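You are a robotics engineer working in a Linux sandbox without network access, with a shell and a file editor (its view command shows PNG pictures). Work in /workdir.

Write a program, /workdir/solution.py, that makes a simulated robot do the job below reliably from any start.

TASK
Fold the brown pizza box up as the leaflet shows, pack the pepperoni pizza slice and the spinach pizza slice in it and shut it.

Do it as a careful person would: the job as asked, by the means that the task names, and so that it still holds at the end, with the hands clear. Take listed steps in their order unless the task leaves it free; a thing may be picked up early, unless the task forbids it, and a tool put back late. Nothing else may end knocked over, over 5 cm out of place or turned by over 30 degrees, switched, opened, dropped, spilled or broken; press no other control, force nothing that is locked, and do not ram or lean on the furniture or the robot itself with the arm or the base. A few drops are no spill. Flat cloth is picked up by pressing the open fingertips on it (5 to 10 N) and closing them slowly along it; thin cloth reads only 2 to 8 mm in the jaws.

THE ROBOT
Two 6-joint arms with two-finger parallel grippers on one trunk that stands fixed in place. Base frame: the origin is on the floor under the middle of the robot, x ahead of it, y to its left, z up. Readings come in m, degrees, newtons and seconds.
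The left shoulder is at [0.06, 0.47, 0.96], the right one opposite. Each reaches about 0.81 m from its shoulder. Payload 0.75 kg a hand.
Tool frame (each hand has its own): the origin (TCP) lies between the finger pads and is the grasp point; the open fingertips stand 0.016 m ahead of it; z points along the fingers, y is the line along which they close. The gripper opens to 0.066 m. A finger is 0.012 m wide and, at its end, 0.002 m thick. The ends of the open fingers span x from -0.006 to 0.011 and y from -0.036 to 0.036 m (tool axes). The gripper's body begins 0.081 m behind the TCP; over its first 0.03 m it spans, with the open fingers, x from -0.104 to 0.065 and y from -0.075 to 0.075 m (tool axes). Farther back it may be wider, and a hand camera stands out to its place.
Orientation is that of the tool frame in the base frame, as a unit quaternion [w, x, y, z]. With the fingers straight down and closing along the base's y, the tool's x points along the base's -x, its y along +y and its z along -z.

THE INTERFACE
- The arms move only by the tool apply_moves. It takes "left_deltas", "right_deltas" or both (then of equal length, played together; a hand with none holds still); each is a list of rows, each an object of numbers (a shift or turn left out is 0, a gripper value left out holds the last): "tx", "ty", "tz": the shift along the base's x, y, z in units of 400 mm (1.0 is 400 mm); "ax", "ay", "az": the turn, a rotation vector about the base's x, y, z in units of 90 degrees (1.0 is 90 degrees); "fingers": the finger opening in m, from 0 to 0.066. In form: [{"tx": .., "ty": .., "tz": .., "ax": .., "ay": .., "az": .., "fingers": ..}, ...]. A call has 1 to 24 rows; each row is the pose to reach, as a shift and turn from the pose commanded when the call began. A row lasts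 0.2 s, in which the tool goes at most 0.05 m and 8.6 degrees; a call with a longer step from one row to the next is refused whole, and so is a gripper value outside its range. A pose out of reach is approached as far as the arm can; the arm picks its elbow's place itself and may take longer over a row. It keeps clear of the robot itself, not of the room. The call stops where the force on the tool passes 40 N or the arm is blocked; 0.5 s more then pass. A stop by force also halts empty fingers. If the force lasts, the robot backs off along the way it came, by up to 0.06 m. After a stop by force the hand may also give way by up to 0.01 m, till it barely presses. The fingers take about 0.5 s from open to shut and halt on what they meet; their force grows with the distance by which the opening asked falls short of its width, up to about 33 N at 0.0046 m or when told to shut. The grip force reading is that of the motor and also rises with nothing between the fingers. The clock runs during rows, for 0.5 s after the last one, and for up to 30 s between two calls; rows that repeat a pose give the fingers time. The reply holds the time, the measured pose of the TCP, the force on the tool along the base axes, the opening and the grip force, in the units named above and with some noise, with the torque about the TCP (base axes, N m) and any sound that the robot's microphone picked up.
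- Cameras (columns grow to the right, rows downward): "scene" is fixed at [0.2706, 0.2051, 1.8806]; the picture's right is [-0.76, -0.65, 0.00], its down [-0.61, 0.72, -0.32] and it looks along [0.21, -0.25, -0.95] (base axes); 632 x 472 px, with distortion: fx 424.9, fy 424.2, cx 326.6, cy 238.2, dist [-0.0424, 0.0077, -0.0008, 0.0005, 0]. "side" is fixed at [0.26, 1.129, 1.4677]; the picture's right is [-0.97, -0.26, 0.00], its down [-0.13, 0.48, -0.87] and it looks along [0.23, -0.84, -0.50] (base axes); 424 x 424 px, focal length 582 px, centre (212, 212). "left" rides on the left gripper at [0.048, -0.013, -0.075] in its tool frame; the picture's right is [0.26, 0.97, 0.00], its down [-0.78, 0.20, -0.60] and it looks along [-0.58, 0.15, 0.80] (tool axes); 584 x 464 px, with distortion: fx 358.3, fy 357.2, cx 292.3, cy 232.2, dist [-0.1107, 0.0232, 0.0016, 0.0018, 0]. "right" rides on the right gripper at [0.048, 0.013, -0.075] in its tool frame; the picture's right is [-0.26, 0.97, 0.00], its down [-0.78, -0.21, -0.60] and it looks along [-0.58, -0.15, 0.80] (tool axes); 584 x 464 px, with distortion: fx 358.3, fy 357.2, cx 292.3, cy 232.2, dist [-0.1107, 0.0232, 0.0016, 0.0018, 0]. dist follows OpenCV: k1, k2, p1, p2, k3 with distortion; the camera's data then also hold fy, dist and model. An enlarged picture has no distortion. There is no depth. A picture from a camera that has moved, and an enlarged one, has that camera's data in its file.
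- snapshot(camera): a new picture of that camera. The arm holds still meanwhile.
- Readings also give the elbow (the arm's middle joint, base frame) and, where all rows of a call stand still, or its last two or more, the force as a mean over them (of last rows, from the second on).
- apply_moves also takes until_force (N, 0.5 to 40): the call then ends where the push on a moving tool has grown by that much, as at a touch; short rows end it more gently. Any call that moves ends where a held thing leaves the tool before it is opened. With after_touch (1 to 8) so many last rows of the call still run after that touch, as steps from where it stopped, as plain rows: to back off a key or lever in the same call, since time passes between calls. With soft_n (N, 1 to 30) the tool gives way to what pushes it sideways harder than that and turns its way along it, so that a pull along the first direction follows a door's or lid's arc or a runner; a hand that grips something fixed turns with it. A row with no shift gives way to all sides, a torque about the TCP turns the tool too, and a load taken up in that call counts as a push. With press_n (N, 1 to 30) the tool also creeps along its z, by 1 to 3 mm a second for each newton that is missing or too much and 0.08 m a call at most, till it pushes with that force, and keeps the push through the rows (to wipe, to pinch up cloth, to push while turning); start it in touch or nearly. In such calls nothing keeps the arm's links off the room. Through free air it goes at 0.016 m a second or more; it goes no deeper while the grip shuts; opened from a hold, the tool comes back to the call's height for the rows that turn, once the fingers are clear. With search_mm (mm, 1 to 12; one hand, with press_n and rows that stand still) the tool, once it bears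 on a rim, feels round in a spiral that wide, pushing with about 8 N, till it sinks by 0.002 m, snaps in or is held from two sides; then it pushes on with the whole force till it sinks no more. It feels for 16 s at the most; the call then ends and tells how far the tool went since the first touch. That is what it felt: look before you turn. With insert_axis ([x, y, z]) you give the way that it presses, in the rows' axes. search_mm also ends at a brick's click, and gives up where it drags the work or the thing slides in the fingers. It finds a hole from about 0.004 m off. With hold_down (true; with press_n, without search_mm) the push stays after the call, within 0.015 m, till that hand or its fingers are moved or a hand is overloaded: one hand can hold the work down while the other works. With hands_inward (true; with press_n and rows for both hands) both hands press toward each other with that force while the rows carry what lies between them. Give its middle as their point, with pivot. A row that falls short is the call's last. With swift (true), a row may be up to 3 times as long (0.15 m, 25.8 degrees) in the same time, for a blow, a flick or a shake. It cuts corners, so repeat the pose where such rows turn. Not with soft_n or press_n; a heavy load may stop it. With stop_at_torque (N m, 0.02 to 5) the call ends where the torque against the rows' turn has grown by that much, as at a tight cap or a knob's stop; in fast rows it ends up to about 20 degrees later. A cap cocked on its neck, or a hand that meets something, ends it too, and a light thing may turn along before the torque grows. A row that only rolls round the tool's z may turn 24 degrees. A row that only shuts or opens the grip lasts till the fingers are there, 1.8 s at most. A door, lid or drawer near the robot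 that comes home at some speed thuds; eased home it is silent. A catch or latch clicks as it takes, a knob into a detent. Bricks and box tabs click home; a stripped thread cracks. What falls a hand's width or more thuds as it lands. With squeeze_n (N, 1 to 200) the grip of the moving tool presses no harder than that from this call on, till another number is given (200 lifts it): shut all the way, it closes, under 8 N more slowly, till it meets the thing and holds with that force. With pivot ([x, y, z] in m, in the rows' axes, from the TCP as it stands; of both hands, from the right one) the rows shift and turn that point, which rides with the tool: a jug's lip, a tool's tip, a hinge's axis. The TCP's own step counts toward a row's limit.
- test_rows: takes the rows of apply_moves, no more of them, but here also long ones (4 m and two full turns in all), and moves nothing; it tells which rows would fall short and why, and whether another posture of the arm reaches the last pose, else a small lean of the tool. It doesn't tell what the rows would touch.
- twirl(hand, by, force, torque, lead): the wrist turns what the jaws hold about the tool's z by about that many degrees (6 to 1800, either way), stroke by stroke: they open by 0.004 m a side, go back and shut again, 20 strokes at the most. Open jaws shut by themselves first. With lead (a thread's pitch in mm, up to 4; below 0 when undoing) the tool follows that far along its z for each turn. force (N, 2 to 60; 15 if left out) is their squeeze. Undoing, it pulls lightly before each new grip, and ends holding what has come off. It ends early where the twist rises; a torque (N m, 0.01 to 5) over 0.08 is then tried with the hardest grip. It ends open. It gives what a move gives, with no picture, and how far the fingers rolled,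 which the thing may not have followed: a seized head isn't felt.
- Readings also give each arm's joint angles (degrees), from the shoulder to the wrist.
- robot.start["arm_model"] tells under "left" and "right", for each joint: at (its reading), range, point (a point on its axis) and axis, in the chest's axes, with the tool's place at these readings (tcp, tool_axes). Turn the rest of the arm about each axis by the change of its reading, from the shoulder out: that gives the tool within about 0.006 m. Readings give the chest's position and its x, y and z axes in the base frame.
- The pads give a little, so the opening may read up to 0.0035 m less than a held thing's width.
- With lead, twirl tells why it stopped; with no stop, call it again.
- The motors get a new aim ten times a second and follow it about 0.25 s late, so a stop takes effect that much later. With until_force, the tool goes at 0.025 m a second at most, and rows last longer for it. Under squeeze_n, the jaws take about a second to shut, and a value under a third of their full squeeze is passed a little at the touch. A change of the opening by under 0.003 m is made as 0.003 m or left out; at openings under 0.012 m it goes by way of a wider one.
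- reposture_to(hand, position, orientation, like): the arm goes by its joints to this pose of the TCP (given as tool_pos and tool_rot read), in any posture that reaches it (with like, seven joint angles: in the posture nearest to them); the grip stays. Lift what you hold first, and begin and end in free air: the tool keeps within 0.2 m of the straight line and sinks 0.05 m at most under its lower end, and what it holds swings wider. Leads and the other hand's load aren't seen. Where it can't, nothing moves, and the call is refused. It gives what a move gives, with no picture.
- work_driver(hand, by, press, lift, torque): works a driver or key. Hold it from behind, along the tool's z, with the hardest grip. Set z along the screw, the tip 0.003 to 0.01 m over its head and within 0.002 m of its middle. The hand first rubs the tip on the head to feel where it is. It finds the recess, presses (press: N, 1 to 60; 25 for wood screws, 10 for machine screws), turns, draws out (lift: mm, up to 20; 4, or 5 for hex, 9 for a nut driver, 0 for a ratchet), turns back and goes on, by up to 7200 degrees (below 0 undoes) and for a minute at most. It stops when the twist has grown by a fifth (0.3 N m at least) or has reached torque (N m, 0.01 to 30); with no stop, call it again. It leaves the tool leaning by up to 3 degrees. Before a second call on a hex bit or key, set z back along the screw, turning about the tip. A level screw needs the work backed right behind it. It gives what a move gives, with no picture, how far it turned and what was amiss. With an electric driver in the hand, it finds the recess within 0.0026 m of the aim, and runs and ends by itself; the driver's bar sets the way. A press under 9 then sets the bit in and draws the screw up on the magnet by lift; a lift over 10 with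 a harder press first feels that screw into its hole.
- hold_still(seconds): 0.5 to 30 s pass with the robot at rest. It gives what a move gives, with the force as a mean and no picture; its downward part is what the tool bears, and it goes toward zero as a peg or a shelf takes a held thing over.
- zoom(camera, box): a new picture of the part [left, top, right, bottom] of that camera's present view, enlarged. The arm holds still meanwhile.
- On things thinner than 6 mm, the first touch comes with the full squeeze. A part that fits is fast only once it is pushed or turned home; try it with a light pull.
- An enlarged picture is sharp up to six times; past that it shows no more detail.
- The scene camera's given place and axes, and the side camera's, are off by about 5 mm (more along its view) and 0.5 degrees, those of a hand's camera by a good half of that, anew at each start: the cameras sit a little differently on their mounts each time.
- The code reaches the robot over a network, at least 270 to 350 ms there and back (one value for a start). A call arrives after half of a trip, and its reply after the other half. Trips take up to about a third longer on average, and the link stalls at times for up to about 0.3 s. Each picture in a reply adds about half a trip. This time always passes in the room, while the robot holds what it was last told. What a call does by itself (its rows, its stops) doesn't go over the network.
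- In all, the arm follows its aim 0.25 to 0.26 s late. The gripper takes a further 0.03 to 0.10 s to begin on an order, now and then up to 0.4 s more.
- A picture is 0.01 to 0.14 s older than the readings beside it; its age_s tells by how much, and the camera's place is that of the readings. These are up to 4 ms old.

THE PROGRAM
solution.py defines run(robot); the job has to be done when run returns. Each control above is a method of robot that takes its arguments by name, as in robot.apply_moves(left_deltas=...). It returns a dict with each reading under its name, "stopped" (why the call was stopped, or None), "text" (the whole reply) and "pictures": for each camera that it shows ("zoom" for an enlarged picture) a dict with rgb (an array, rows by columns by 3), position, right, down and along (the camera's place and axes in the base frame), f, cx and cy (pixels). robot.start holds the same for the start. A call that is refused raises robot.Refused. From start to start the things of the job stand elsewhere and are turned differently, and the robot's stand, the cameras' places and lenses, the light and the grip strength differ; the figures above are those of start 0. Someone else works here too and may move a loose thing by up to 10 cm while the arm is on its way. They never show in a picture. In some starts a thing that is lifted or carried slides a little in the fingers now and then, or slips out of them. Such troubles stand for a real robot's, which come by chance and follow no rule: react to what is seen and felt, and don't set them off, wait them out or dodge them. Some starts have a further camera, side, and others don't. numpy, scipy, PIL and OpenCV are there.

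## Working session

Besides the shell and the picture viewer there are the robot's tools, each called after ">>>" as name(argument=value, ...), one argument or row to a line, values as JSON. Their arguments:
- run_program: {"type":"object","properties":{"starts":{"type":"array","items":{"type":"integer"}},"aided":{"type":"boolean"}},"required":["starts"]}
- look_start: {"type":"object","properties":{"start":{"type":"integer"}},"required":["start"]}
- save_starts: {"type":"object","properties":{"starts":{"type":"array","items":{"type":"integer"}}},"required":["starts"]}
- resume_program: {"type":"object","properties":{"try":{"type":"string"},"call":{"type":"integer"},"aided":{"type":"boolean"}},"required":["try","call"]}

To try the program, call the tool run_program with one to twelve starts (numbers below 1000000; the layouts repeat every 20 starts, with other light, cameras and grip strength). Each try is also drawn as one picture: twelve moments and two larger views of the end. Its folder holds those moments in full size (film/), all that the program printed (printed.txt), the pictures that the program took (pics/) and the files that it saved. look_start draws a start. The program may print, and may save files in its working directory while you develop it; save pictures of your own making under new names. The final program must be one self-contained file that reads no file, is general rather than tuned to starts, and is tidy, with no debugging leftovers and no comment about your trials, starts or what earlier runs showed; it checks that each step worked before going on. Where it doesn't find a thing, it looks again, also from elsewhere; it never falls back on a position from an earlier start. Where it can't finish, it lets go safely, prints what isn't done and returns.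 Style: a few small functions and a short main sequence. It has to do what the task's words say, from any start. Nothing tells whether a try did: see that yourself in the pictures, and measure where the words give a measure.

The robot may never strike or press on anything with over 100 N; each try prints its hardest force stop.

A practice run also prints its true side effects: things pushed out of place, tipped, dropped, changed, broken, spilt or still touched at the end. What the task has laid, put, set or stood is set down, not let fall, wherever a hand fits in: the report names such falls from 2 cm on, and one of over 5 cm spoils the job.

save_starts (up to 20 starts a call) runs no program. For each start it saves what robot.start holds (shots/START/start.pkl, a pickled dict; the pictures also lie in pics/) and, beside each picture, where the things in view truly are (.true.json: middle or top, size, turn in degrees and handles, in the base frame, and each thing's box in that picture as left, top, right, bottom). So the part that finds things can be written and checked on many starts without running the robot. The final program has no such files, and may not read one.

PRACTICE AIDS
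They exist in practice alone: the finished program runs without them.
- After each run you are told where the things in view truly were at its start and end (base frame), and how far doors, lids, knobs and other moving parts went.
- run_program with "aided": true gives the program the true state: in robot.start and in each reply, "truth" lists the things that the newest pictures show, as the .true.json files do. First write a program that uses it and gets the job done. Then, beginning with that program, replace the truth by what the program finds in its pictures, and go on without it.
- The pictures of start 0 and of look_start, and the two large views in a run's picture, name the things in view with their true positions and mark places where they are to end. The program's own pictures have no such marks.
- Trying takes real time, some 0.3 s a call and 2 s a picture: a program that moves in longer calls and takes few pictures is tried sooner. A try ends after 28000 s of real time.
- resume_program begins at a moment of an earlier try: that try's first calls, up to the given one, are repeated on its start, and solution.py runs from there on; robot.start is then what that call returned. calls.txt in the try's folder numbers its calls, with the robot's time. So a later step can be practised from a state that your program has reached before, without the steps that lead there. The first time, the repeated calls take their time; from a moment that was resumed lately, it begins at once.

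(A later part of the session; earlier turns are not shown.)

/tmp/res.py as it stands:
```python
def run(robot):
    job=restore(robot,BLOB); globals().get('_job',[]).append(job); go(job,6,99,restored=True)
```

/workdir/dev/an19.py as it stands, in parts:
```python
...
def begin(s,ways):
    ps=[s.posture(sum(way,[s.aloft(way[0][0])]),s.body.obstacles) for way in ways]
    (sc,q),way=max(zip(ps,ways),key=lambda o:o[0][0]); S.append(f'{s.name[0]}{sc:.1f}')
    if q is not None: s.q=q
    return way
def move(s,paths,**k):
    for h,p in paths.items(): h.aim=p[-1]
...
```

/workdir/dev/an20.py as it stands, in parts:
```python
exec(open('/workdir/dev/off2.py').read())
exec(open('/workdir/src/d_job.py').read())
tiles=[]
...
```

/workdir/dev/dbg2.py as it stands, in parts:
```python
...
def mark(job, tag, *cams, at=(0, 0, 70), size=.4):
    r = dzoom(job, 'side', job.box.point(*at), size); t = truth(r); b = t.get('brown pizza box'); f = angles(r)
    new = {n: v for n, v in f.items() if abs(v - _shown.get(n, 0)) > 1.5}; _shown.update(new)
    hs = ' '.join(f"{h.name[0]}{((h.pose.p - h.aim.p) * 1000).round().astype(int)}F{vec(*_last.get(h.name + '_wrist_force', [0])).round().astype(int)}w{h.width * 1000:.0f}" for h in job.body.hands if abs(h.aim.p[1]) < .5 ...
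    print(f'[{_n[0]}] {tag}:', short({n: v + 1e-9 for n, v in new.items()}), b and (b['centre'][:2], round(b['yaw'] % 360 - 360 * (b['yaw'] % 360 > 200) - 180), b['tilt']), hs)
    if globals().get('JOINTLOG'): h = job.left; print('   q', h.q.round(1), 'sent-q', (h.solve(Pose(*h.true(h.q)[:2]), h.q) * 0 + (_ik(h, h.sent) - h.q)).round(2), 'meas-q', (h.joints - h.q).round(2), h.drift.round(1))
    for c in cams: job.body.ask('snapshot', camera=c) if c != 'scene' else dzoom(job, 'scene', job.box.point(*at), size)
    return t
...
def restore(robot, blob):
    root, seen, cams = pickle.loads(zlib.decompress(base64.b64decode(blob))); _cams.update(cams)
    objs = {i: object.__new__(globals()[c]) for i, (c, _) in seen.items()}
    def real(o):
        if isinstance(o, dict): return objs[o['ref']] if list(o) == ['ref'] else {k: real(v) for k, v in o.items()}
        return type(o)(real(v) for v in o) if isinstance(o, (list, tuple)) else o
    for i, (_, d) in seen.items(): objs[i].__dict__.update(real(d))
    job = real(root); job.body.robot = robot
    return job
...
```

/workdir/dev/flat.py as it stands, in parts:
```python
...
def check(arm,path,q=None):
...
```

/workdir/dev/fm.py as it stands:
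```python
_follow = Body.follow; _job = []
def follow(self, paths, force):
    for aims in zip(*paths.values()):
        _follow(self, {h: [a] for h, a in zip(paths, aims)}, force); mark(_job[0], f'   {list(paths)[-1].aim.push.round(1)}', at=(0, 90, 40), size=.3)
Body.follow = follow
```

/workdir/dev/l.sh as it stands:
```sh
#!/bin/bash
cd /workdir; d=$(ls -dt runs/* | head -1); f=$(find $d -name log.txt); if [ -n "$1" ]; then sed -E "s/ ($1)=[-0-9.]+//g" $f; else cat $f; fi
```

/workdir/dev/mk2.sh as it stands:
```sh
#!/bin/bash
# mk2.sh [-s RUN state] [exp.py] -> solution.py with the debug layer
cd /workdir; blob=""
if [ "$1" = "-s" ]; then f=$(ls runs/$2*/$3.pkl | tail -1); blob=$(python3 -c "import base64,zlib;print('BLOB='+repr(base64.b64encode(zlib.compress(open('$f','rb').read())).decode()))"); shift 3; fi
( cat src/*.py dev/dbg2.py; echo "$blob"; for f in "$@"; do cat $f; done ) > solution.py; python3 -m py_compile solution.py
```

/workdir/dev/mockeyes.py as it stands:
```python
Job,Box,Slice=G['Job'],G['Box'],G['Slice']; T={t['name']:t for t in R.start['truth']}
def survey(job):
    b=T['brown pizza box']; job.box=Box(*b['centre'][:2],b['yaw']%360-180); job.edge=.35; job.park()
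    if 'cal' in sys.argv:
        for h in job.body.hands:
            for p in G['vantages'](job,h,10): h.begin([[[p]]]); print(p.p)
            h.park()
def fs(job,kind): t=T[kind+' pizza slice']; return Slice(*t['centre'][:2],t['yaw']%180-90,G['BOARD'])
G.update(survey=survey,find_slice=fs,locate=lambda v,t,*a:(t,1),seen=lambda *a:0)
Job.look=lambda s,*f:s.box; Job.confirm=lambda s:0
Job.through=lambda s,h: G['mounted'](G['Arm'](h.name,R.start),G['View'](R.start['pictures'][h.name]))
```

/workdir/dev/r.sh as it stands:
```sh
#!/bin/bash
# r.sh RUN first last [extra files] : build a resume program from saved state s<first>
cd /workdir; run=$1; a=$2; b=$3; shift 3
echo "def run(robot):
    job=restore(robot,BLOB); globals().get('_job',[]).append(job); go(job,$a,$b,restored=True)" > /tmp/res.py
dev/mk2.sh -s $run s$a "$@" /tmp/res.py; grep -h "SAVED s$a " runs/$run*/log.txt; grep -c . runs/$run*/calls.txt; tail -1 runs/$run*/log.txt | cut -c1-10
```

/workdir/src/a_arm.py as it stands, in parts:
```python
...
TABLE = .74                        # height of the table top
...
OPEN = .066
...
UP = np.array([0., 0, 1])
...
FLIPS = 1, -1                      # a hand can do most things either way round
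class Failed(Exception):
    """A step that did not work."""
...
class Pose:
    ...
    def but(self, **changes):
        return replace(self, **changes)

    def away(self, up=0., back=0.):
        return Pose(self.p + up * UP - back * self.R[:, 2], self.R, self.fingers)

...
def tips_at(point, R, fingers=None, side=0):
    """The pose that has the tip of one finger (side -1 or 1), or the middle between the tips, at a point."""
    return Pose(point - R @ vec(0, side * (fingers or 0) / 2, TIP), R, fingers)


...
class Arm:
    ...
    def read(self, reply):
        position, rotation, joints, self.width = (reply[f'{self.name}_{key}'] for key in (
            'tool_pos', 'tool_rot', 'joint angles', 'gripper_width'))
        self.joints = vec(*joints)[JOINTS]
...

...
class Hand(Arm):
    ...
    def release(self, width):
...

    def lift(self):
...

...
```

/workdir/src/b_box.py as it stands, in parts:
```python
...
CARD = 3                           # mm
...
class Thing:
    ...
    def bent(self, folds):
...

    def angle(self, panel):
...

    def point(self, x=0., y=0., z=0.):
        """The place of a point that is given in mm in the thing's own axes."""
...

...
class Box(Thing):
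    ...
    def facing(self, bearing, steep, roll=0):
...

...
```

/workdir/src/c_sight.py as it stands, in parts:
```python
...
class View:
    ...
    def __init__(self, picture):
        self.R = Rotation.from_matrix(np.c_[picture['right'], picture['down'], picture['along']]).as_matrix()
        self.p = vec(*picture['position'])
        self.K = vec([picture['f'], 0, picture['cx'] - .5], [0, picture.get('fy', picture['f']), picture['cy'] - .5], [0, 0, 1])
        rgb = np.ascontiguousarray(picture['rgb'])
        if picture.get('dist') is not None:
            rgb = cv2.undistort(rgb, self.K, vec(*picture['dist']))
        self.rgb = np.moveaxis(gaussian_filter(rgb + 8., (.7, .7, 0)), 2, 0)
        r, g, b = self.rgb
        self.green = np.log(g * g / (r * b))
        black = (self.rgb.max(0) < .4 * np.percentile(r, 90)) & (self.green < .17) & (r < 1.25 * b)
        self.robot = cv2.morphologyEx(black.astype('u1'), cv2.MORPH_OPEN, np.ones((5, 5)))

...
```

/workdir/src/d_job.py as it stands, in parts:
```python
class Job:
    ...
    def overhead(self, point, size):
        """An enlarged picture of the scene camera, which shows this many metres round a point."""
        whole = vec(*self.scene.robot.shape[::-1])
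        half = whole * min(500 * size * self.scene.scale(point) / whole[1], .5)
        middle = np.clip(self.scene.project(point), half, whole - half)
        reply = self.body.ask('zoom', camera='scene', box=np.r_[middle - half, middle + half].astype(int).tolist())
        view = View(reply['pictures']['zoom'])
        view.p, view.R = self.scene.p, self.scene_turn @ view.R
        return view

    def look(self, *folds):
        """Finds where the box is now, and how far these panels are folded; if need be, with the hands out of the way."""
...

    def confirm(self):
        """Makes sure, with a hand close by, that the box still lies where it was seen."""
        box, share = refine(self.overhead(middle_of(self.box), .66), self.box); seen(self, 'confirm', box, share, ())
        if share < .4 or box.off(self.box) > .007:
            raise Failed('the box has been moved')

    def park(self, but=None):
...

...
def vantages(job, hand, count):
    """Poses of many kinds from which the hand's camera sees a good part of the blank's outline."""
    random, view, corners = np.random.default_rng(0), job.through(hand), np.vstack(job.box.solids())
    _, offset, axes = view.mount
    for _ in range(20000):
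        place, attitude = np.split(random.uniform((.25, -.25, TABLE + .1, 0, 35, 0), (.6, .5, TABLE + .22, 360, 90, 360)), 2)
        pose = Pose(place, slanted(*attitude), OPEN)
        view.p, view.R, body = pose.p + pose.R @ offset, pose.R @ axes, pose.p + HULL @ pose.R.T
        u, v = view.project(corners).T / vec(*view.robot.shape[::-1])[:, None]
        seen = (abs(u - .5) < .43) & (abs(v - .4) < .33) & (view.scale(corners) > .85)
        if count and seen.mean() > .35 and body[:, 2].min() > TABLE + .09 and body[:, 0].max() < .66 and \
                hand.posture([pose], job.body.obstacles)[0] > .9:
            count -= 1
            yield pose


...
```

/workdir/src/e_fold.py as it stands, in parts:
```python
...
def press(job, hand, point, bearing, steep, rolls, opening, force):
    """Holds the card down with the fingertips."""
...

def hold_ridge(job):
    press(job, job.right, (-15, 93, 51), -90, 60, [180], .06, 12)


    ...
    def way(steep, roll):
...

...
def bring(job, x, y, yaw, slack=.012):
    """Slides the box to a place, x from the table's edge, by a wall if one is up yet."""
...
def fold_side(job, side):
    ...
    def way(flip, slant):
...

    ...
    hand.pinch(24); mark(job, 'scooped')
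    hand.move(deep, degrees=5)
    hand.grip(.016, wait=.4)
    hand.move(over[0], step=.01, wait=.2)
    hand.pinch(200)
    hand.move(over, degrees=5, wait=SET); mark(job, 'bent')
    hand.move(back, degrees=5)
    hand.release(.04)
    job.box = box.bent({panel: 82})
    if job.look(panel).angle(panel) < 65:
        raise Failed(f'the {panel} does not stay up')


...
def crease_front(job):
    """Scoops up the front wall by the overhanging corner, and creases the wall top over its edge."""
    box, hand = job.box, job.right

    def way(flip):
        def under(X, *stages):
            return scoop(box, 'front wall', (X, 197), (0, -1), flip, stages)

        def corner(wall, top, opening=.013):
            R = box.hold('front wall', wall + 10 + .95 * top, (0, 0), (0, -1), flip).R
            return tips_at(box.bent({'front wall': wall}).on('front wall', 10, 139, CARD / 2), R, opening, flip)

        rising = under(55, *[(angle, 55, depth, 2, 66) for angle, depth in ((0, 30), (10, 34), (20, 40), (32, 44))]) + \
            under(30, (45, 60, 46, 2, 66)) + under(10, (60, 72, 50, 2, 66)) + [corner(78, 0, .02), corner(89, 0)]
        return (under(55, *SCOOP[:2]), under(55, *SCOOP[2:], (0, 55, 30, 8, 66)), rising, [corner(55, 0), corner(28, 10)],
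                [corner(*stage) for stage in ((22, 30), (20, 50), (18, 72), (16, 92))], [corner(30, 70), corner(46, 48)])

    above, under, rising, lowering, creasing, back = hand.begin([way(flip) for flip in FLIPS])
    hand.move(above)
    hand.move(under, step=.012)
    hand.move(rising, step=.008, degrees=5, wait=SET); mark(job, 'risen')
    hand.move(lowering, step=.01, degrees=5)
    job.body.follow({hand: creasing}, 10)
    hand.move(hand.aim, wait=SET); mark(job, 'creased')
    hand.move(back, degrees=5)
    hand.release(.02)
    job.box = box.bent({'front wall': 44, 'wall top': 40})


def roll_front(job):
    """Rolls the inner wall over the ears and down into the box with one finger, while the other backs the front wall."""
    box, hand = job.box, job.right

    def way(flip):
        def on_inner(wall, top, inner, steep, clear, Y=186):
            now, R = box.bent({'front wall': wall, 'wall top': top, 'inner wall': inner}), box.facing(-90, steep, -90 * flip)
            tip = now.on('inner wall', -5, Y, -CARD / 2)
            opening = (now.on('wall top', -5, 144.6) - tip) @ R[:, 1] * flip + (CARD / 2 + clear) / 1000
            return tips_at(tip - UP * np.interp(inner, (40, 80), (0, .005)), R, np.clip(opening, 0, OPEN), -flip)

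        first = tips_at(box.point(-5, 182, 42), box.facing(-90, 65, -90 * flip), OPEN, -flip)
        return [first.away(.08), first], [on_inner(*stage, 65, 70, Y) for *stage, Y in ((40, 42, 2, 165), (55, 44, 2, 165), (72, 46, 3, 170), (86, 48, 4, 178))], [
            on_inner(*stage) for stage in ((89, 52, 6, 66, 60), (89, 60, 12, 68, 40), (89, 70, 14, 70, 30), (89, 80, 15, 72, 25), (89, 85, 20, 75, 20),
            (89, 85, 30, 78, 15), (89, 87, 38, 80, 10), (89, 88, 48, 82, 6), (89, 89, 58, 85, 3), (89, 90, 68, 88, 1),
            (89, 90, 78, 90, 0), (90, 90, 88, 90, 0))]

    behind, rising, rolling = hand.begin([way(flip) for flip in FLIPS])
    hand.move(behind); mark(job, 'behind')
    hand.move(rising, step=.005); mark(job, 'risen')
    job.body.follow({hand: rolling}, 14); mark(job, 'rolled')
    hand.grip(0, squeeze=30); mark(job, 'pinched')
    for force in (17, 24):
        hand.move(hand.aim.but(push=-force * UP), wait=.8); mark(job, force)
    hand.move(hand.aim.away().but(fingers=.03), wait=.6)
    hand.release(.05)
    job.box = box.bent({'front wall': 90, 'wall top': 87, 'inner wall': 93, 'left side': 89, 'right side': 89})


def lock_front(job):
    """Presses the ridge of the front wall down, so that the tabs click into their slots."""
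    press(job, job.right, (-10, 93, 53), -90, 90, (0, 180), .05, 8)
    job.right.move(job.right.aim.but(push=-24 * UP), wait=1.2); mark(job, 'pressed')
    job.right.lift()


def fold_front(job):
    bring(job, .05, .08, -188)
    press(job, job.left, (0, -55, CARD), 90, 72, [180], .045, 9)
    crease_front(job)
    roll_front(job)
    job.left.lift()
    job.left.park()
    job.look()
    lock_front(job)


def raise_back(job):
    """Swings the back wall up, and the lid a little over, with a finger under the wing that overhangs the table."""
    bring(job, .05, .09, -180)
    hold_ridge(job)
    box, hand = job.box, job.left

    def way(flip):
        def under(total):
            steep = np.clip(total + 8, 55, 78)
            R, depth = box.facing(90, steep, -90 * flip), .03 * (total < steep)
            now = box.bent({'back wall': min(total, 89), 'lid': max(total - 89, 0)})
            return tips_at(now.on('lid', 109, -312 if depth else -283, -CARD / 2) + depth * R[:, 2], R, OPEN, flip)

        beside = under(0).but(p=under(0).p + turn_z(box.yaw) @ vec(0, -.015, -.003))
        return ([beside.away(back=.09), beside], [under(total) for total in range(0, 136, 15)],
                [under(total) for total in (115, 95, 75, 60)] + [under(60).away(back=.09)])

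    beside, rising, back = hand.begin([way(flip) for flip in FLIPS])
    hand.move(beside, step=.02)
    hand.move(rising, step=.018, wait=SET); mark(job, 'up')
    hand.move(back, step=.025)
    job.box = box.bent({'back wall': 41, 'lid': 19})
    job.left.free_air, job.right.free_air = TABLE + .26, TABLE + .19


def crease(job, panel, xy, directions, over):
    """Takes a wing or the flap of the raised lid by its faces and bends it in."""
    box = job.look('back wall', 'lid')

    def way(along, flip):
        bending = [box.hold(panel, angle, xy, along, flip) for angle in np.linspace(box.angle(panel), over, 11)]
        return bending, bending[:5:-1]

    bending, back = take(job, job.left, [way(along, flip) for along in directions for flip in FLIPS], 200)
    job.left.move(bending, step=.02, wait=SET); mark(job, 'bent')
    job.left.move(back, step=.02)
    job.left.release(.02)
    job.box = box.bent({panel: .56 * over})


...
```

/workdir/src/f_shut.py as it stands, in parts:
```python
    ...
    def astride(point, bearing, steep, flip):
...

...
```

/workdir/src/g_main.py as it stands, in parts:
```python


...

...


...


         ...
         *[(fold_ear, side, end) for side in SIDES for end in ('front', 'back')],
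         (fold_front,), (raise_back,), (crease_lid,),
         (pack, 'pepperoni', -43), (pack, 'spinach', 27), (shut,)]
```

```bash
cd /workdir; sed -i "s/        self.p = vec(\*picture\['position'\])/        self.p, self.size = vec(*picture['position']), vec(*picture['rgb'].shape[1::-1])/" src/c_sight.py; sed -i "s/whole = vec(\*self.scene.robot.shape\[::-1\])/whole = self.scene.size/; s/vec(\*view.robot.shape\[::-1\])\[:, None\]/view.size[:, None]/" src/d_job.py; sed -i 's/    job = real(root); job.body.robot = robot/    job = real(root); job.body.robot = robot; job.scene.size = vec(632, 472)/' dev/dbg2.py; dev/r.sh 063 6 99 dev/fm.py; python3 dev/mock2.py
```

```text
SAVED s6 at call 240
348
[347] fail
== 6 fold_front
posture crease_front fold_front right [0.5, -inf] [ 51.  16. 104.  13.  47.  51.]
NEAR HAND right [ 0.377 -0.017  0.801] 19
NEAR HAND right [ 0.394 -0.005  0.779] 30
== 7 raise_back
== 8 crease_lid
== 9 pack pepperoni -43
== 10 pack spinach 27
== 11 shut
mock ok [178, 1040] 11 s
```

>>> resume_program(
  try="063_start12",
  call=240,
  aided=true,
)

```text
start 12: the program ran to its end; ended at 651 s after 113 calls; force stops 1, the hardest at 40 N; side effects: pizza box roll is still touched; picture: runs/065_start12/film.png
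truly, at the start (base frame, m): brown pizza box middle [0.466, 0.235, 0.741], turned -179.0 degrees; pepperoni pizza slice middle [0.537, -0.281, 0.763], turned -80.0 degrees; brown pizza box inside top [0.466, 0.233, 0.743], turned -179.0 degrees; spinach pizza slice middle [0.672, -0.264, 0.763], turned -87.0 degrees; brown pizza box right back ear middle [0.354, 0.111, 0.741], turned to 0.0 degrees (shut 90.0, open 0.0); brown pizza box right side middle [0.35, 0.232, 0.741], turned to 0.0 degrees (shut 90.0, open 0.0); brown pizza box back wall middle [0.469, 0.114, 0.741], turned to -0.0 degrees (shut 90.0, open 0.0); brown pizza box right lid wing middle [0.366, -0.008, 0.741], turned to 0.0 degrees (shut 90.0, open 0.0); brown pizza box lid middle [0.472, -0.002, 0.741], turned to 0.0 degrees (shut 90.0, open 0.0); brown pizza box right front ear middle [0.347, 0.354, 0.741], turned to -0.0 degrees (shut 90.0, open 0.0); brown pizza box left back ear middle [0.584, 0.117, 0.741], turned to 0.0 degrees (shut 90.0, open 0.0); brown pizza box front wall middle [0.463, 0.355, 0.741], turned to -0.0 degrees (shut 90.0, open 0.0); brown pizza box left side middle [0.582, 0.237, 0.741], turned to 0.0 degrees (shut 90.0, open 0.0); brown pizza box wall top middle [0.462, 0.383, 0.741], turned to -0.0 degrees (shut 90.0, open 0.0); brown pizza box left lid wing middle [0.578, -0.002, 0.741], turned to 0.0 degrees (shut 90.0, open 0.0); brown pizza box lid flap middle [0.475, -0.113, 0.741], turned to 0.0 degrees (shut 90.0, open 0.0)
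truly, at the end (base frame, m): brown pizza box middle [0.403, 0.086, 0.742], turned -5.0 degrees; pepperoni pizza slice middle [0.537, -0.281, 0.763], turned -80.0 degrees; brown pizza box inside top [0.403, 0.088, 0.743], turned -5.0 degrees; spinach pizza slice middle [0.672, -0.264, 0.763], turned -87.0 degrees; brown pizza box wall top middle [0.395, -0.007, 0.789], turned to 91.3 degrees (shut 90.0, open 0.0); brown pizza box front wall middle [0.394, -0.01, 0.766], turned to 89.5 degrees (shut 90.0, open 0.0); brown pizza box inner wall middle [0.395, -0.003, 0.766], turned to 87.9 degrees (shut 90.0, open 0.0); brown pizza box right front ear middle [0.457, -0.012, 0.766], turned to 89.6 degrees (shut 90.0, open 0.0); brown pizza box left front ear middle [0.332, -0.001, 0.766], turned to 89.6 degrees (shut 90.0, open 0.0); brown pizza box right side middle [0.494, 0.078, 0.766], turned to 89.3 degrees (shut 90.0, open 0.0); brown pizza box left side middle [0.311, 0.094, 0.766], turned to 89.3 degrees (shut 90.0, open 0.0); brown pizza box right back ear middle [0.476, 0.173, 0.766], turned to 90.2 degrees (shut 90.0, open 0.0); brown pizza box left back ear middle [0.347, 0.185, 0.766], turned to 90.2 degrees (shut 90.0, open 0.0); brown pizza box back wall middle [0.414, 0.207, 0.742], turned to -0.2 degrees (shut 90.0, open 0.0); serving board middle [0.604, -0.273, 0.746], turned -83.0 degrees; brown pizza box lid middle [0.424, 0.322, 0.741], turned to 0.1 degrees (shut 90.0, open 0.0)
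truly, parts that move: brown pizza box right back ear turns from 90 (shut) to 0 (open) degrees: 0 at the start, 0 to 90.3 on the way, 90.2 at the end; brown pizza box right side turns from 90 (shut) to 0 (open) degrees: 0 at the start, 0 to 91.1 on the way, 89.3 at the end; brown pizza box back wall turns from 90 (shut) to 0 (open) degrees: -0 at the start, -0.2 to 0.1 on the way, -0.2 at the end; brown pizza box right lid wing turns from 90 (shut) to 0 (open) degrees: 0 at the start, 0 to 0.4 on the way, 0.3 at the end; brown pizza box lid turns from 90 (shut) to 0 (open) degrees: 0 at the start, -0.1 to 0.1 on the way, 0.1 at the end; brown pizza box right front ear turns from 90 (shut) to 0 (open) degrees: -0 at the start, -0 to 92.1 on the way, 89.6 at the end; brown pizza box left back ear turns from 90 (shut) to 0 (open) degrees: 0 at the start, 0 to 90.3 on the way, 90.2 at the end; brown pizza box front wall turns from 90 (shut) to 0 (open) degrees: -0 at the start, -0 to 90 on the way, 89.5 at the end
```

```bash
cd /workdir; dev/l.sh
```

```text
SAVED s6 at call 0
== 6 fold_front
[1]   look (0.397,0.221,-181) 0.85 d=[ 3.  -5.6] -0.9 
[7]   confirm (0.397,0.221,-181) 0.91 d=[ 3.  -5.7] -0.9 
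[13]   look (0.404,0.083,-187) 0.94 d=[ 2.6 -5.2] -0.6 
[17]   confirm (0.404,0.083,-187) 0.90 d=[ 2.7 -5.4] -0.6 
[24] risen: fw=78 iw=5 lbe=90 lfe=89 ls=83 rbe=90 rfe=88 rs=84 wt=6 ([0.402, 0.088], -186, 0) l[ 0  0 -1]F[ 0  0 18]w45 r[ 3 -3 -1]F[ -8 -14   1]w13
[29]    [-0.7 -3.4 -2.9]: fw=30 iw=7 wt=8 ([0.402, 0.088], -186, 0) l[ 0  0 -1]F[-2  2 17]w45 r[0 4 6]F[-2  2  2]w14
[31]    [-0.7 -3.4 -2.9]: fw=20 iw=13 wt=31 ([0.402, 0.088], -186, 0) l[ 0  0 -1]F[-1  1 17]w45 r[0 0 0]F[-4 -2  7]w14
STOP 32 stopped in row 4 (right hand): the held thing left the tool; the commanded pose is now the measured one
[34]    [-0.7 -3.4 -2.9]: fw=16 iw=11 wt=56 ([0.402, 0.088], -186, 0) l[ 0  0 -1]F[ 1 -1  7]w45 r[-1 -2  0]F[-3 -4  4]w13
[38]    [ 0.2 -1.7 -8.1]: fw=13 wt=76 ([0.402, 0.088], -186, 0) l[ 0  0 -1]F[-1  0  6]w45 r[ 1 -1  1]F[-7 -9  8]w13
[40] creased:  ([0.402, 0.088], -186, 0) l[ 0  0 -1]F[1 0 7]w45 r[ 2 -1 -1]F[-6 -8  7]w13
[47] behind: fw=32 wt=44 ([0.402, 0.088], -186, 0) l[ 0  0 -1]F[0 0 7]w45 r[-1 -1 -2]F[-2 -2  3]w66
[49] risen: fw=77 iw=3 wt=60 ([0.402, 0.088], -186, 0) l[ 0  1 -1]F[1 0 7]w45 r[ 4 -3  1]F[ -7 -10   3]w66
[53]    [-0.5  1.3 -1.1]: fw=82 wt=63 ([0.402, 0.088], -186, 0) l[ 0  1 -1]F[0 0 8]w45 r[2 0 1]F[-4 -7  4]w66
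[56]    [-0.8  1.  -1.6]: fw=85 iw=8 lfe=92 rfe=91 wt=67 ([0.402, 0.088], -186, 0) l[ 0  1 -1]F[0 0 8]w45 r[1 1 2]F[-4 -6  5]w66
[60]    [-1.9 -0.5 -2.3]: iw=10 ls=86 rs=86 wt=79 ([0.402, 0.088], -186, 0) l[ 0  1 -1]F[0 0 7]w45 r[1 1 1]F[ 1 -1  5]w66
[62]    [-1.9 -0.5 -2.3]: ls=89 rs=88 wt=88 ([0.402, 0.088], -186, 0) l[ 0  1 -1]F[0 0 7]w45 r[0 0 1]F[-6 -7  5]w66
[64]    [-1.9 -0.5 -2.3]: fw=83 iw=15 ls=90 rs=90 wt=92 ([0.402, 0.088], -186, 0) l[ 0  1 -1]F[ 0 -1  6]w45 r[0 0 2]F[ -7 -10   8]w59
[66]    [-1.9 -0.5 -2.3]: fw=85 iw=25 wt=90 ([0.402, 0.088], -186, 0) l[ 0  1 -1]F[1 0 8]w45 r[-1  1  2]F[-5 -9  8]w52
[69]    [-1.1  0.2 -3.8]: fw=87 iw=34 wt=91 ([0.402, 0.088], -186, 0) l[ 0  1 -1]F[0 0 7]w45 r[-1  2  0]F[-1 -4  8]w44
[73]    [-0.8 -1.7 -2.4]: iw=46 lfe=90 ([0.402, 0.088], -186, 0) l[ 0  0 -1]F[0 0 8]w45 r[-4  3 -1]F[-5 -5  4]w37
STOP 74 stopped in row 1 (right hand): the held thing left the tool; the commanded pose is now the measured one
[78]    [ 1.1 -1.  -4.4]: iw=54 ([0.402, 0.088], -186, 0) l[ 0  0 -1]F[ 4 -4  8]w45 r[-3  2  2]F[-6 -3  3]w29
STOP 79 stopped in row 1 (right hand): the held thing left the tool; the commanded pose is now the measured one
[83]    [ 2. -0. -9.]: fw=89 iw=62 wt=97 ([0.404, 0.089], -185, 0) l[ 0  1 -1]F[ 2 -1  7]w45 r[1 2 1]F[2 7 4]w25
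[87]    [  0.9  -2.5 -10.8]: iw=65 wt=95 ([0.404, 0.088], -185, 0) l[ 0  0 -1]F[ 0 -1  6]w45 r[1 4 4]F[10 17  9]w21
[91]    [  3.1   0.6 -13.6]: iw=92 wt=77 ([0.402, 0.086], -185, 0) l[-2 -1 -1]F[ 0 -2  7]w45 r[-1  2  7]F[-9 -6  4]w16
[92] rolled:  ([0.402, 0.086], -185, 0) l[-2 -1 -1]F[ 0 -2  7]w45 r[-1  2  7]F[-9 -6  4]w16
[94] pinched: iw=110 ls=88 rs=88 wt=70 ([0.403, 0.086], -185, 0) l[-1  0 -1]F[ 0 -1  6]w45 r[-1 -1  7]F[-2  3  8]w8
[96] 17:  ([0.403, 0.086], -185, 0) l[-1  0 -1]F[ 1 -2  6]w45 r[-1 -1  7]F[ 7 10 11]w8
[98] 24: iw=102 wt=78 ([0.403, 0.086], -185, 0) l[-1  0 -1]F[ 1 -1  6]w45 r[-1 -1  6]F[ 7 11 17]w8
[105]   look (0.406,0.081,-185) 0.95 d=[ 2.6 -4.9] -0.4 
[109]   confirm (0.406,0.081,-185) 0.96 d=[ 2.8 -4.7] -0.4 
HEARD 110 ['heard: click, click']
STOP 111 stopped in row 8 (right hand): the force on the tool passed its limit at 40 N (the readings are from after the stop); the commanded pose is now the measured one
FAILED a move was stopped: stopped in row 8 (right hand): the force on the tool passed its limit at 40 N (the readings are from after the stop); the commanded pose is now the measured one
[112] failed: iw=88 wt=91 ([0.403, 0.086], -185, 0) r[ 1 -1 -1]F[6 7 3]w49
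```

```bash
cd /workdir; python3 - <<'E'
s=open('/workdir/src/e_fold.py').read()
s=s.replace('''    job.box = box.bent({panel: 82})
    if job.look(panel).angle(panel) < 65:
        raise Failed(f'the {panel} does not stay up')
''','''    job.check({panel: 82})
''')
s=s.replace('''def hold_ridge(job):''','''def hold_base(job):
    press(job, job.left, (0, -55, CARD), 90, 72, [180], .045, 9)


def hold_ridge(job):''')
s=s.replace('''    """Scoops up the front wall by the overhanging corner, and creases the wall top over its edge."""
''','''    """Scoops up the front wall by the overhanging corner, and creases the wall top over its edge."""
    bring(job, .05, .08, -188)
    hold_base(job)
''')
s=s.replace('''    job.box = box.bent({'front wall': 44, 'wall top': 40})
''','''    job.left.lift()
    job.park()
    job.check({'front wall': 33, 'wall top': 44})
''')
s=s.replace('''while the other backs the front wall."""
''','''while the other backs the front wall."""
    bring(job, .05, .08, -188, slack=.02)
    hold_base(job)
''')
s=s.replace('''    for force in (17, 24):
        hand.move(hand.aim.but(push=-force * UP), wait=.8); mark(job, force)
''','''    hand.move(hand.aim.but(push=-18 * UP), wait=1.2); mark(job, 18)
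''')
s=s.replace('''    job.box = box.bent({'front wall': 90, 'wall top': 87, 'inner wall': 93, 'left side': 89, 'right side': 89})
''','''    job.left.lift()
    job.left.park()
    job.check({'front wall': 90, 'wall top': 88, 'inner wall': 92, 'left side': 89, 'right side': 89})
''')
a=s.index('def lock_front'); b=s.index('def raise_back')
s=s[:a]+'''def lock_front(job):
    """Presses the ridge of the front wall down, so that the tabs click into their slots."""
    job.look()
    press(job, job.right, (-10, 93, 53), -90, 90, (0, 180), .05, 8); mark(job, 'pressed')
    job.right.move(job.right.aim.but(push=-15 * UP), wait=1.2); mark(job, 'pressed')
    job.right.lift()
    if job.body.heard.count('click') < 2:
        raise Failed('the tabs have not clicked home')


'''+s[b:]
s=s.replace('''    job.box = box.bent({'back wall': 41, 'lid': 19})
    job.left.free_air, job.right.free_air = TABLE + .26, TABLE + .19
''','''    job.left.free_air, job.right.free_air = TABLE + .26, TABLE + .19
    job.check({'back wall': 41, 'lid': 19})
''').replace("    job.box = box.bent({panel: .56 * over})\n","    job.box = box.bent({panel: .56 * over}); job.look('back wall', 'lid', panel)\n")
open('/workdir/src/e_fold.py','w').write(s)
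s=open('/workdir/src/d_job.py').read()
s=s.replace('''    def confirm(self):''','''    def check(self, folds):
        """Makes sure that the first of these panels has stayed folded about that far."""
        panel, before, self.box = next(iter(folds)), self.box, self.box.bent(folds)
        if self.look(panel).angle(panel) < folds[panel] - 20:
            self.box = self.box.bent({name: before.angle(name) for name in folds})
            raise Failed(f'the {panel} has not stayed folded')

    def confirm(self):''')
open('/workdir/src/d_job.py','w').write(s)
E
sed -i 's/(fold_front,), (raise_back,)/(crease_front,), (roll_front,), (lock_front,), (raise_back,)/' src/g_main.py;  dev/r.sh 063 6 99; python3 dev/mock2.py
```

```text
SAVED s6 at call 240
348
[347] fail
== 6 crease_front
posture crease_front go right [0.5, -inf] [ 51.  16. 104.  13.  47.  51.]
NEAR HAND right [ 0.377 -0.017  0.801] 19
NEAR HAND left [0.409 0.139 0.818] 26
== 7 roll_front
== 8 lock_front
== 9 raise_back
== 10 crease_lid
== 11 pack pepperoni -43
== 12 pack spinach 27
== 13 shut
mock ok [184, 1046] 7 s
```

>>> resume_program(
  try="063_start12",
  call=240,
  aided=true,
)

```text
start 12: the program ran to its end; ended at 649 s after 96 calls; force stops 0; side effects: none; picture: runs/066_start12/film.png
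truly, at the start (base frame, m): brown pizza box middle [0.466, 0.235, 0.741], turned -179.0 degrees; pepperoni pizza slice middle [0.537, -0.281, 0.763], turned -80.0 degrees; brown pizza box inside top [0.466, 0.233, 0.743], turned -179.0 degrees; spinach pizza slice middle [0.672, -0.264, 0.763], turned -87.0 degrees; brown pizza box right back ear middle [0.354, 0.111, 0.741], turned to 0.0 degrees (shut 90.0, open 0.0); brown pizza box right side middle [0.35, 0.232, 0.741], turned to 0.0 degrees (shut 90.0, open 0.0); brown pizza box back wall middle [0.469, 0.114, 0.741], turned to -0.0 degrees (shut 90.0, open 0.0); brown pizza box right lid wing middle [0.366, -0.008, 0.741], turned to 0.0 degrees (shut 90.0, open 0.0); brown pizza box lid middle [0.472, -0.002, 0.741], turned to 0.0 degrees (shut 90.0, open 0.0); brown pizza box right front ear middle [0.347, 0.354, 0.741], turned to -0.0 degrees (shut 90.0, open 0.0); brown pizza box left back ear middle [0.584, 0.117, 0.741], turned to 0.0 degrees (shut 90.0, open 0.0); brown pizza box front wall middle [0.463, 0.355, 0.741], turned to -0.0 degrees (shut 90.0, open 0.0); brown pizza box left side middle [0.582, 0.237, 0.741], turned to 0.0 degrees (shut 90.0, open 0.0); brown pizza box wall top middle [0.462, 0.383, 0.741], turned to -0.0 degrees (shut 90.0, open 0.0); brown pizza box left lid wing middle [0.578, -0.002, 0.741], turned to 0.0 degrees (shut 90.0, open 0.0); brown pizza box lid flap middle [0.475, -0.113, 0.741], turned to 0.0 degrees (shut 90.0, open 0.0)
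truly, at the end (base frame, m): brown pizza box middle [0.4, 0.086, 0.741], turned -6.0 degrees; pepperoni pizza slice middle [0.537, -0.281, 0.763], turned -80.0 degrees; brown pizza box inside top [0.4, 0.088, 0.743], turned -6.0 degrees; spinach pizza slice middle [0.672, -0.264, 0.763], turned -87.0 degrees; brown pizza box inner wall middle [0.389, -0.015, 0.793], turned to 53.1 degrees (shut 90.0, open 0.0); brown pizza box wall top middle [0.387, -0.038, 0.782], turned to 56.9 degrees (shut 90.0, open 0.0); brown pizza box front wall middle [0.388, -0.025, 0.76], turned to 51.2 degrees (shut 90.0, open 0.0); brown pizza box right front ear middle [0.455, -0.015, 0.769], turned to 87.4 degrees (shut 90.0, open 0.0); brown pizza box left front ear middle [0.325, -0.001, 0.769], turned to 87.2 degrees (shut 90.0, open 0.0); brown pizza box right side middle [0.494, 0.076, 0.766], turned to 83.7 degrees (shut 90.0, open 0.0); brown pizza box left side middle [0.306, 0.097, 0.766], turned to 83.4 degrees (shut 90.0, open 0.0); brown pizza box right back ear middle [0.477, 0.172, 0.768], turned to 90.0 degrees (shut 90.0, open 0.0); brown pizza box left back ear middle [0.343, 0.186, 0.768], turned to 90.2 degrees (shut 90.0, open 0.0); brown pizza box back wall middle [0.413, 0.207, 0.742], turned to 0.1 degrees (shut 90.0, open 0.0); brown pizza box lid middle [0.425, 0.321, 0.742], turned to -0.1 degrees (shut 90.0, open 0.0); serving board middle [0.604, -0.273, 0.746], turned -83.0 degrees
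truly, parts that move: brown pizza box right back ear turns from 90 (shut) to 0 (open) degrees: 0 at the start, 0 to 90.3 on the way, 90 at the end; brown pizza box right side turns from 90 (shut) to 0 (open) degrees: 0 at the start, 0 to 91.3 on the way, 83.7 at the end; brown pizza box back wall turns from 90 (shut) to 0 (open) degrees: -0 at the start, -0 to 0.2 on the way, 0.1 at the end; brown pizza box right lid wing turns from 90 (shut) to 0 (open) degrees: 0 at the start, 0 to 0.4 on the way, 0.3 at the end; brown pizza box lid turns from 90 (shut) to 0 (open) degrees: 0 at the start, -0.2 to 0 on the way, -0.1 at the end; brown pizza box right front ear turns from 90 (shut) to 0 (open) degrees: -0 at the start, -0 to 92.5 on the way, 87.4 at the end; brown pizza box left back ear turns from 90 (shut) to 0 (open) degrees: 0 at the start, 0 to 90.3 on the way, 90.2 at the end; brown pizza box front wall turns from 90 (shut) to 0 (open) degrees: -0 at the start, -0 to 88.9 on the way, 51.2 at the end
```

```bash
cd /workdir; dev/l.sh
```

```text
SAVED s6 at call 0
== 6 crease_front
[1]   look (0.397,0.221,-181) 0.85 d=[ 3.  -5.6] -0.9 
[7]   confirm (0.397,0.221,-181) 0.91 d=[ 3.  -5.7] -0.9 
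[13]   look (0.403,0.081,-187) 0.94 d=[ 1.8 -5.7] -0.8 
[17]   confirm (0.403,0.081,-187) 0.90 d=[ 1.9 -5.6] -0.8 
[24] risen: fw=78 iw=5 lbe=90 lfe=89 ls=83 rbe=90 rfe=88 rs=84 wt=6 ([0.401, 0.087], -186, 0) l[ 0  0 -1]F[-2  1 17]w45 r[ 3 -3  0]F[ -7 -13   2]w13
STOP 30 stopped in row 1 (right hand): the held thing left the tool; the commanded pose is now the measured one
[40] creased: fw=13 iw=11 wt=77 ([0.401, 0.087], -186, 0) l[ 0  0 -1]F[ 2 -2  7]w45 r[ 3 -1 -1]F[ 1 -1  4]w13
[49]   look (0.404,0.082,-186) 0.91 d=[ 3.1 -5.2] -0.3 front wall=34/nan
SAVED s7 at call 49
== 7 roll_front
[50]   look (0.404,0.082,-186) 0.92 d=[ 3.1 -5.2] -0.3 
[53]   confirm (0.404,0.082,-186) 0.89 d=[ 2.8 -5.2] -0.3 
[57] behind: fw=32 wt=44 ([0.401, 0.087], -186, 0) l[ 0  0 -1]F[ 4 -2 16]w45 r[1 0 1]F[2 2 4]w66
[59] risen: fw=78 iw=3 wt=60 ([0.401, 0.087], -186, 0) l[ 0  0 -1]F[ 2 -1 14]w45 r[ 4 -3  1]F[ -8 -10   3]w66
[83] rolled: fw=89 iw=83 ls=90 rfe=90 rs=90 wt=83 ([0.401, 0.087], -186, 0) l[ 0  0 -1]F[ 2 -2 13]w45 r[-1  4  7]F[ 2 10 10]w17
[85] pinched: iw=87 wt=80 ([0.401, 0.087], -186, 0) l[ 0  0 -1]F[ 2 -2 14]w45 r[-1  4  7]F[ 1  9 12]w17
[87] 18: iw=93 wt=77 ([0.401, 0.087], -186, 0) l[ 0  0 -1]F[ 2 -2 13]w45 r[-1  3  7]F[ 7 10 19]w15
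[94]   look (0.401,0.082,-187) 0.94 d=[ 0.8 -4.4] -0.9 front wall=54/51
FAILED the front wall has not stayed folded
[95] failed: fw=51 iw=53 lfe=87 ls=83 rfe=87 rs=84 wt=57 ([0.4, 0.086], -186, 0) r[1 2 5]F[ 5  8 -3]w50
```

```bash
cd /workdir; python3 - <<'E'
s=open('/workdir/src/e_fold.py').read()
a=s.index('            return tips_at(tip - UP * np.interp(inner'); b=s.index("    hand.release(.05)\n")
s=s[:a]+'''            return tips_at(tip, R, np.clip(opening, 0, OPEN), -flip)

        first = tips_at(box.point(-5, 182, 42), box.facing(-90, 65, -90 * flip), OPEN, -flip)
        return ([first.away(.08), first],
                [on_inner(*stage, 65, 70, Y) for *stage, Y in ((40, 42, 2, 165), (55, 44, 2, 165), (72, 48, 3, 170), (86, 54, 4, 178))],
                [on_inner(*stage) for stage in ((89, 62, 8, 68, 40), (89, 70, 14, 70, 30), (89, 80, 15, 72, 25), (89, 85, 20, 75, 20),
                                                (89, 87, 30, 78, 15), (89, 89, 38, 80, 10), (89, 91, 48, 83, 6), (89, 93, 57, 87, 2))],
                [tips_at(box.point(-5, 93, 17), box.facing(-90, 90, -90 * flip), 0.)])

    behind, rising, rolling, [astride] = hand.begin([way(flip) for flip in FLIPS])
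    hand.move(behind)
    hand.move(rising, step=.005); mark(job, 'risen')
    job.body.follow({hand: rolling}, 14); mark(job, f'rolled {hand.aim.push.round(1)}')
    for up in (0, .002, .004):
        hand.move(astride.away(up), step=.002, squeeze=30, wait=1.2); mark(job, 'pinched')
        if hand.width < .011:
            break
    hand.move(astride.but(push=-17 * UP), squeeze=12, wait=1.2); mark(job, 'down')
    hand.move(astride.but(fingers=.03), wait=.6); mark(job, 'open')
'''+s[b:]
open('/workdir/src/e_fold.py','w').write(s)
E
dev/r.sh 066 7 99; python3 dev/mock2.py; sed -n '288,290p' runs/066*/calls.txt
```

```text
SAVED s7 at call 49
336
[95] faile
== 7 roll_front
NEAR HAND right [ 0.4   -0.004  0.779] 28
NEAR HAND right [ 0.4   -0.004  0.776] 20
== 8 lock_front
== 9 raise_back
== 10 crease_lid
== 11 pack pepperoni -43
== 12 pack spinach 27
== 13 shut
mock ok [148, 883] 10 s
288 575.7 s reposture_to
289 576.1 s zoom
290 578.3 s zoom
```

>>> resume_program(
  try="066_start12",
  call=289,
  aided=true,
)

```text
start 12: the program ran to its end; ended at 1016 s after 225 calls; force stops 0; side effects: none; picture: runs/067_start12/film.png
truly, at the start (base frame, m): brown pizza box middle [0.466, 0.235, 0.741], turned -179.0 degrees; pepperoni pizza slice middle [0.537, -0.281, 0.763], turned -80.0 degrees; brown pizza box inside top [0.466, 0.233, 0.743], turned -179.0 degrees; spinach pizza slice middle [0.672, -0.264, 0.763], turned -87.0 degrees; brown pizza box right back ear middle [0.354, 0.111, 0.741], turned to 0.0 degrees (shut 90.0, open 0.0); brown pizza box right side middle [0.35, 0.232, 0.741], turned to 0.0 degrees (shut 90.0, open 0.0); brown pizza box back wall middle [0.469, 0.114, 0.741], turned to -0.0 degrees (shut 90.0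, open 0.0); brown pizza box right lid wing middle [0.366, -0.008, 0.741], turned to 0.0 degrees (shut 90.0, open 0.0); brown pizza box lid middle [0.472, -0.002, 0.741], turned to 0.0 degrees (shut 90.0, open 0.0); brown pizza box right front ear middle [0.347, 0.354, 0.741], turned to -0.0 degrees (shut 90.0, open 0.0); brown pizza box left back ear middle [0.584, 0.117, 0.741], turned to 0.0 degrees (shut 90.0, open 0.0); brown pizza box front wall middle [0.463, 0.355, 0.741], turned to -0.0 degrees (shut 90.0, open 0.0); brown pizza box left side middle [0.582, 0.237, 0.741], turned to 0.0 degrees (shut 90.0, open 0.0); brown pizza box wall top middle [0.462, 0.383, 0.741], turned to -0.0 degrees (shut 90.0, open 0.0); brown pizza box left lid wing middle [0.578, -0.002, 0.741], turned to 0.0 degrees (shut 90.0, open 0.0); brown pizza box lid flap middle [0.475, -0.113, 0.741], turned to 0.0 degrees (shut 90.0, open 0.0)
truly, at the end (base frame, m): brown pizza box middle [0.434, 0.039, 0.741], turned 21.0 degrees; pepperoni pizza slice middle [0.405, 0.079, 0.754], turned -69.0 degrees; brown pizza box inside top [0.433, 0.041, 0.743], turned 21.0 degrees; spinach pizza slice middle [0.444, 0.017, 0.754], turned -69.0 degrees
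truly, parts that move: brown pizza box right back ear turns from 90 (shut) to 0 (open) degrees: 0 at the start, 0 to 90.3 on the way, 89.8 at the end; brown pizza box right side turns from 90 (shut) to 0 (open) degrees: 0 at the start, 0 to 91.6 on the way, 89.2 at the end; brown pizza box back wall turns from 90 (shut) to 0 (open) degrees: -0 at the start, -1.1 to 90.5 on the way, 90.3 at the end; brown pizza box right lid wing turns from 90 (shut) to 0 (open) degrees: 0 at the start, 0 to 112.8 on the way, 87.7 at the end; brown pizza box lid turns from 90 (shut) to 0 (open) degrees: 0 at the start, -0.2 to 90.3 on the way, 90.3 at the end; brown pizza box right front ear turns from 90 (shut) to 0 (open) degrees: -0 at the start, -0 to 99.3 on the way, 89.6 at the end; brown pizza box left back ear turns from 90 (shut) to 0 (open) degrees: 0 at the start, 0 to 90.3 on the way, 89.8 at the end; brown pizza box front wall turns from 90 (shut) to 0 (open) degrees: -0 at the start, -0 to 91.2 on the way, 89.4 at the end
```

```bash
cd /workdir; dev/l.sh
```

```text
SAVED s7 at call 0
== 7 roll_front
[1]   look (0.404,0.082,-186) 0.92 d=[ 3.  -5.1] -0.3 
[4]   confirm (0.404,0.082,-186) 0.90 d=[ 2.8 -5.2] -0.3 
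[10] risen: fw=82 iw=3 lbe=90 lfe=89 ls=83 rbe=90 rfe=88 rs=83 wt=58 ([0.401, 0.087], -186, 0) l[ 0  1 -1]F[ 2 -1 16]w45 r[ 4 -2  1]F[ -7 -10   3]w66
[29] rolled [ 0.8 -3.  -2. ]: fw=89 iw=53 lfe=90 ls=92 rfe=91 rs=92 wt=98 ([0.401, 0.087], -186, 0) l[ 0  1 -1]F[ 1  0 15]w45 r[-1  0 -1]F[-9 -8  5]w28
[31] pinched: iw=65 wt=95 ([0.401, 0.087], -186, 0) l[-1  0 -1]F[ 0  0 15]w45 r[-2  6  2]F[-7 -8  1]w20
[33] pinched: iw=79 wt=86 ([0.401, 0.087], -186, 0) l[-1  0 -1]F[ 0 -1 16]w45 r[-2  5  2]F[ 0  2 -4]w18
[35] pinched: iw=110 ls=88 rs=88 wt=71 ([0.401, 0.087], -186, 0) l[ 0  1 -1]F[ 1  1 16]w45 r[0 1 1]F[ 5  8 -8]w8
HEARD 36 ['heard: click, click']
[37] down: iw=97 wt=83 ([0.401, 0.087], -186, 0) l[-1  1 -1]F[ 1 -1 14]w45 r[ -2   1 -11]F[ 8 11 13]w9
[39] open:  ([0.401, 0.087], -186, 0) l[ 0  1 -1]F[ 1  0 15]w45 r[ -1  -2 -10]F[ 3  3 -2]w30
[45]   look (0.404,0.082,-186) 0.94 d=[ 2.8 -4.9] -0.1 front wall=89/89
SAVED s8 at call 45
== 8 lock_front
[46]   look (0.404,0.082,-186) 0.94 d=[ 2.9 -4.7] -0.2 
[50]   confirm (0.404,0.082,-186) 0.95 d=[ 2.8 -4.6] -0.2 
[52] pressed: iw=94 ([0.401, 0.087], -186, 0) r[ 0  0 -1]F[ 6  9 17]w50
[54] pressed: iw=89 wt=91 ([0.401, 0.087], -186, 1) r[ 0 -1 -2]F[-5 -6 22]w50
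SAVED s9 at call 55
== 9 raise_back
[56]   look (0.404,0.082,-186) 0.96 d=[ 2.6 -5.3] -0.2 
[59]   confirm (0.404,0.082,-186) 0.95 d=[ 2.6 -5.3] -0.2 
[65]   look (0.406,0.085,-181) 0.95 d=[ 2.5 -5.1] -0.6 
[69]   confirm (0.406,0.085,-181) 0.95 d=[ 2.4 -5.1] -0.6 
[76] up: l=43 ([0.404, 0.09], -180, 2) l[2 0 0]F[-4  7  1]w66 r[ 2 -2  1]F[-1 -2 21]w60
[78]   look (0.407,0.084,-181) 0.97 d=[ 3.5 -5.9] -0.6 back wall=45/nan
SAVED s10 at call 78
== 10 crease_lid
[79]   look (0.407,0.084,-181) 0.97 d=[ 3.  -5.9] -0.6 back wall=45/nan lid=18/20
[82]   confirm (0.407,0.085,-181) 0.96 d=[ 2.9 -4.6] -0.6 
[87] bent: f=-8 lw=113 l=18 ([0.404, 0.09], -180, 0) l[-1  0  0]F[-8  4 -1]w2 r[ 2 -1  1]F[ 1  0 21]w60
[91]   look (0.407,0.085,-181) 0.97 d=[ 3. -5.] -0.8 back wall=43/nan lid=16/18 left wing=70/65
[92]   look (0.407,0.085,-181) 0.98 d=[ 3.1 -4.8] -0.7 back wall=44/nan lid=16/18
[96]   confirm (0.407,0.085,-181) 0.97 d=[ 2.7 -4.7] -0.8 
[101] bent: lw=65 rw=113 ([0.404, 0.09], -180, 1) l[0 0 1]F[11 -2 -2]w2 r[ 2 -1  1]F[ 0  0 21]w60
[105]   look (0.407,0.085,-181) 0.98 d=[ 3.3 -4.9] -0.8 back wall=44/nan lid=15/17 right wing=67/65
[106]   look (0.407,0.085,-181) 0.97 d=[ 3.3 -5.1] -0.8 back wall=44/nan lid=15/17
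[110]   confirm (0.407,0.085,-181) 0.98 d=[ 3.3 -4.8] -0.8 
[115] bent: bw=39 f=119 l=21 rw=65 ([0.404, 0.09], -180, 0) l[-1 -1 -1]F[-4  5  3]w2 r[ 2 -1  1]F[ 0 -1 21]w60
[119]   look (0.407,0.086,-181) 0.86 d=[ 3.2 -4.4] -0.8 back wall=40/nan lid=19/20 flap=82/68
[122]   look (0.407,0.084,-181) 0.97 d=[ 3.5 -5.6] -0.7 back wall=42/39 lid=16/20
SAVED s11 at call 122
== 11 pack pepperoni -43
[123]   look (0.407,0.084,-181) 0.97 d=[ 3.5 -5.5] -0.7 
[127]   confirm (0.407,0.085,-181) 0.94 d=[ 3.3 -5.5] -0.7 
[133]   look (0.421,0.036,-160) 0.94 d=[ 1.4 -3.1] -0.1 
[136]   pepperoni (0.535,-0.282,10) 0.91 d=[-2.4 -1.3] -0.0 
[139]   hand (0.545,-0.284,10) 0.79 d=[ 8.2 -2.6] -0.3 
[142] gripped: f=69 iw=91 wt=88 ([0.42, 0.039], -160, 0) r[3 1 2]F[-6 -3  2]w46
[146] put: l=19 ([0.42, 0.039], -160, 0) r[-1  1  0]F[ -7 -13   4]w46
SAVED s12 at call 148
== 12 pack spinach 27
[149]   look (0.422,0.036,-160) 0.92 d=[ 1.5 -3.5] -0.1 
[152]   pepperoni (0.392,0.073,20) 0.93 d=[ 0.6 -5.4] -0.7 
[152]   spinach (0.668,-0.266,3) 0.93 d=[-4.1 -2.5] -0.3 
[155]   hand (0.668,-0.270,3) 0.70 d=[-4.5 -6.2] -0.3 
[158] gripped:  ([0.42, 0.039], -160, 0) r[ 1 -1  0]F[-2 -1  5]w46
[162] put:  ([0.42, 0.039], -160, 0) r[-2  1 -1]F[-7 -9  5]w46
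SAVED s13 at call 164
== 13 shut
[165]   look (0.422,0.034,-160) 0.87 d=[ 3.  -4.2] -0.1 back wall=43/38 lid=14/19
[169]   confirm (0.422,0.034,-160) 0.98 d=[ 3.2 -4.2] -0.0 
[174] swung: l=32 ([0.419, 0.039], -160, 0) l[1 1 0]F[-10   5   2]w0 r[1 0 1]F[-1 -2 22]w59
[179] beside: bw=86 ([0.419, 0.039], -160, 0) l[0 0 0]F[-12   6   3]w0 r[-1  1  2]F[ 6 17  0]w66
[185] clasped [-3.8 -1.4 -0. ]: lw=96 l=55 rw=103 ([0.42, 0.037], -154, 0) l[-3 -1 -1]F[-10   9   3]w0 r[4 0 4]F[ 5 10 -1]w66
[187] unclasped: lw=87 rw=87 ([0.415, 0.034], -154, 0) l[ 0  1 -1]F[-8  5  2]w0 r[1 1 3]F[ 7 10 -2]w66
[195] round: bw=91 l=63 ([0.423, 0.031], -148, 0) l[ 2 -1  1]F[-4  3  3]w60 r[-1  1  0]F[-10  -9   0]w66
[216] home: f=90 l=90 ([0.434, 0.039], -159, 0) l[ 0 -1  1]F[-1  0  1]w60 r[ 2 -2  1]F[-11 -14   4]w55
[224] end:  ([0.434, 0.039], -159, 0) 
```

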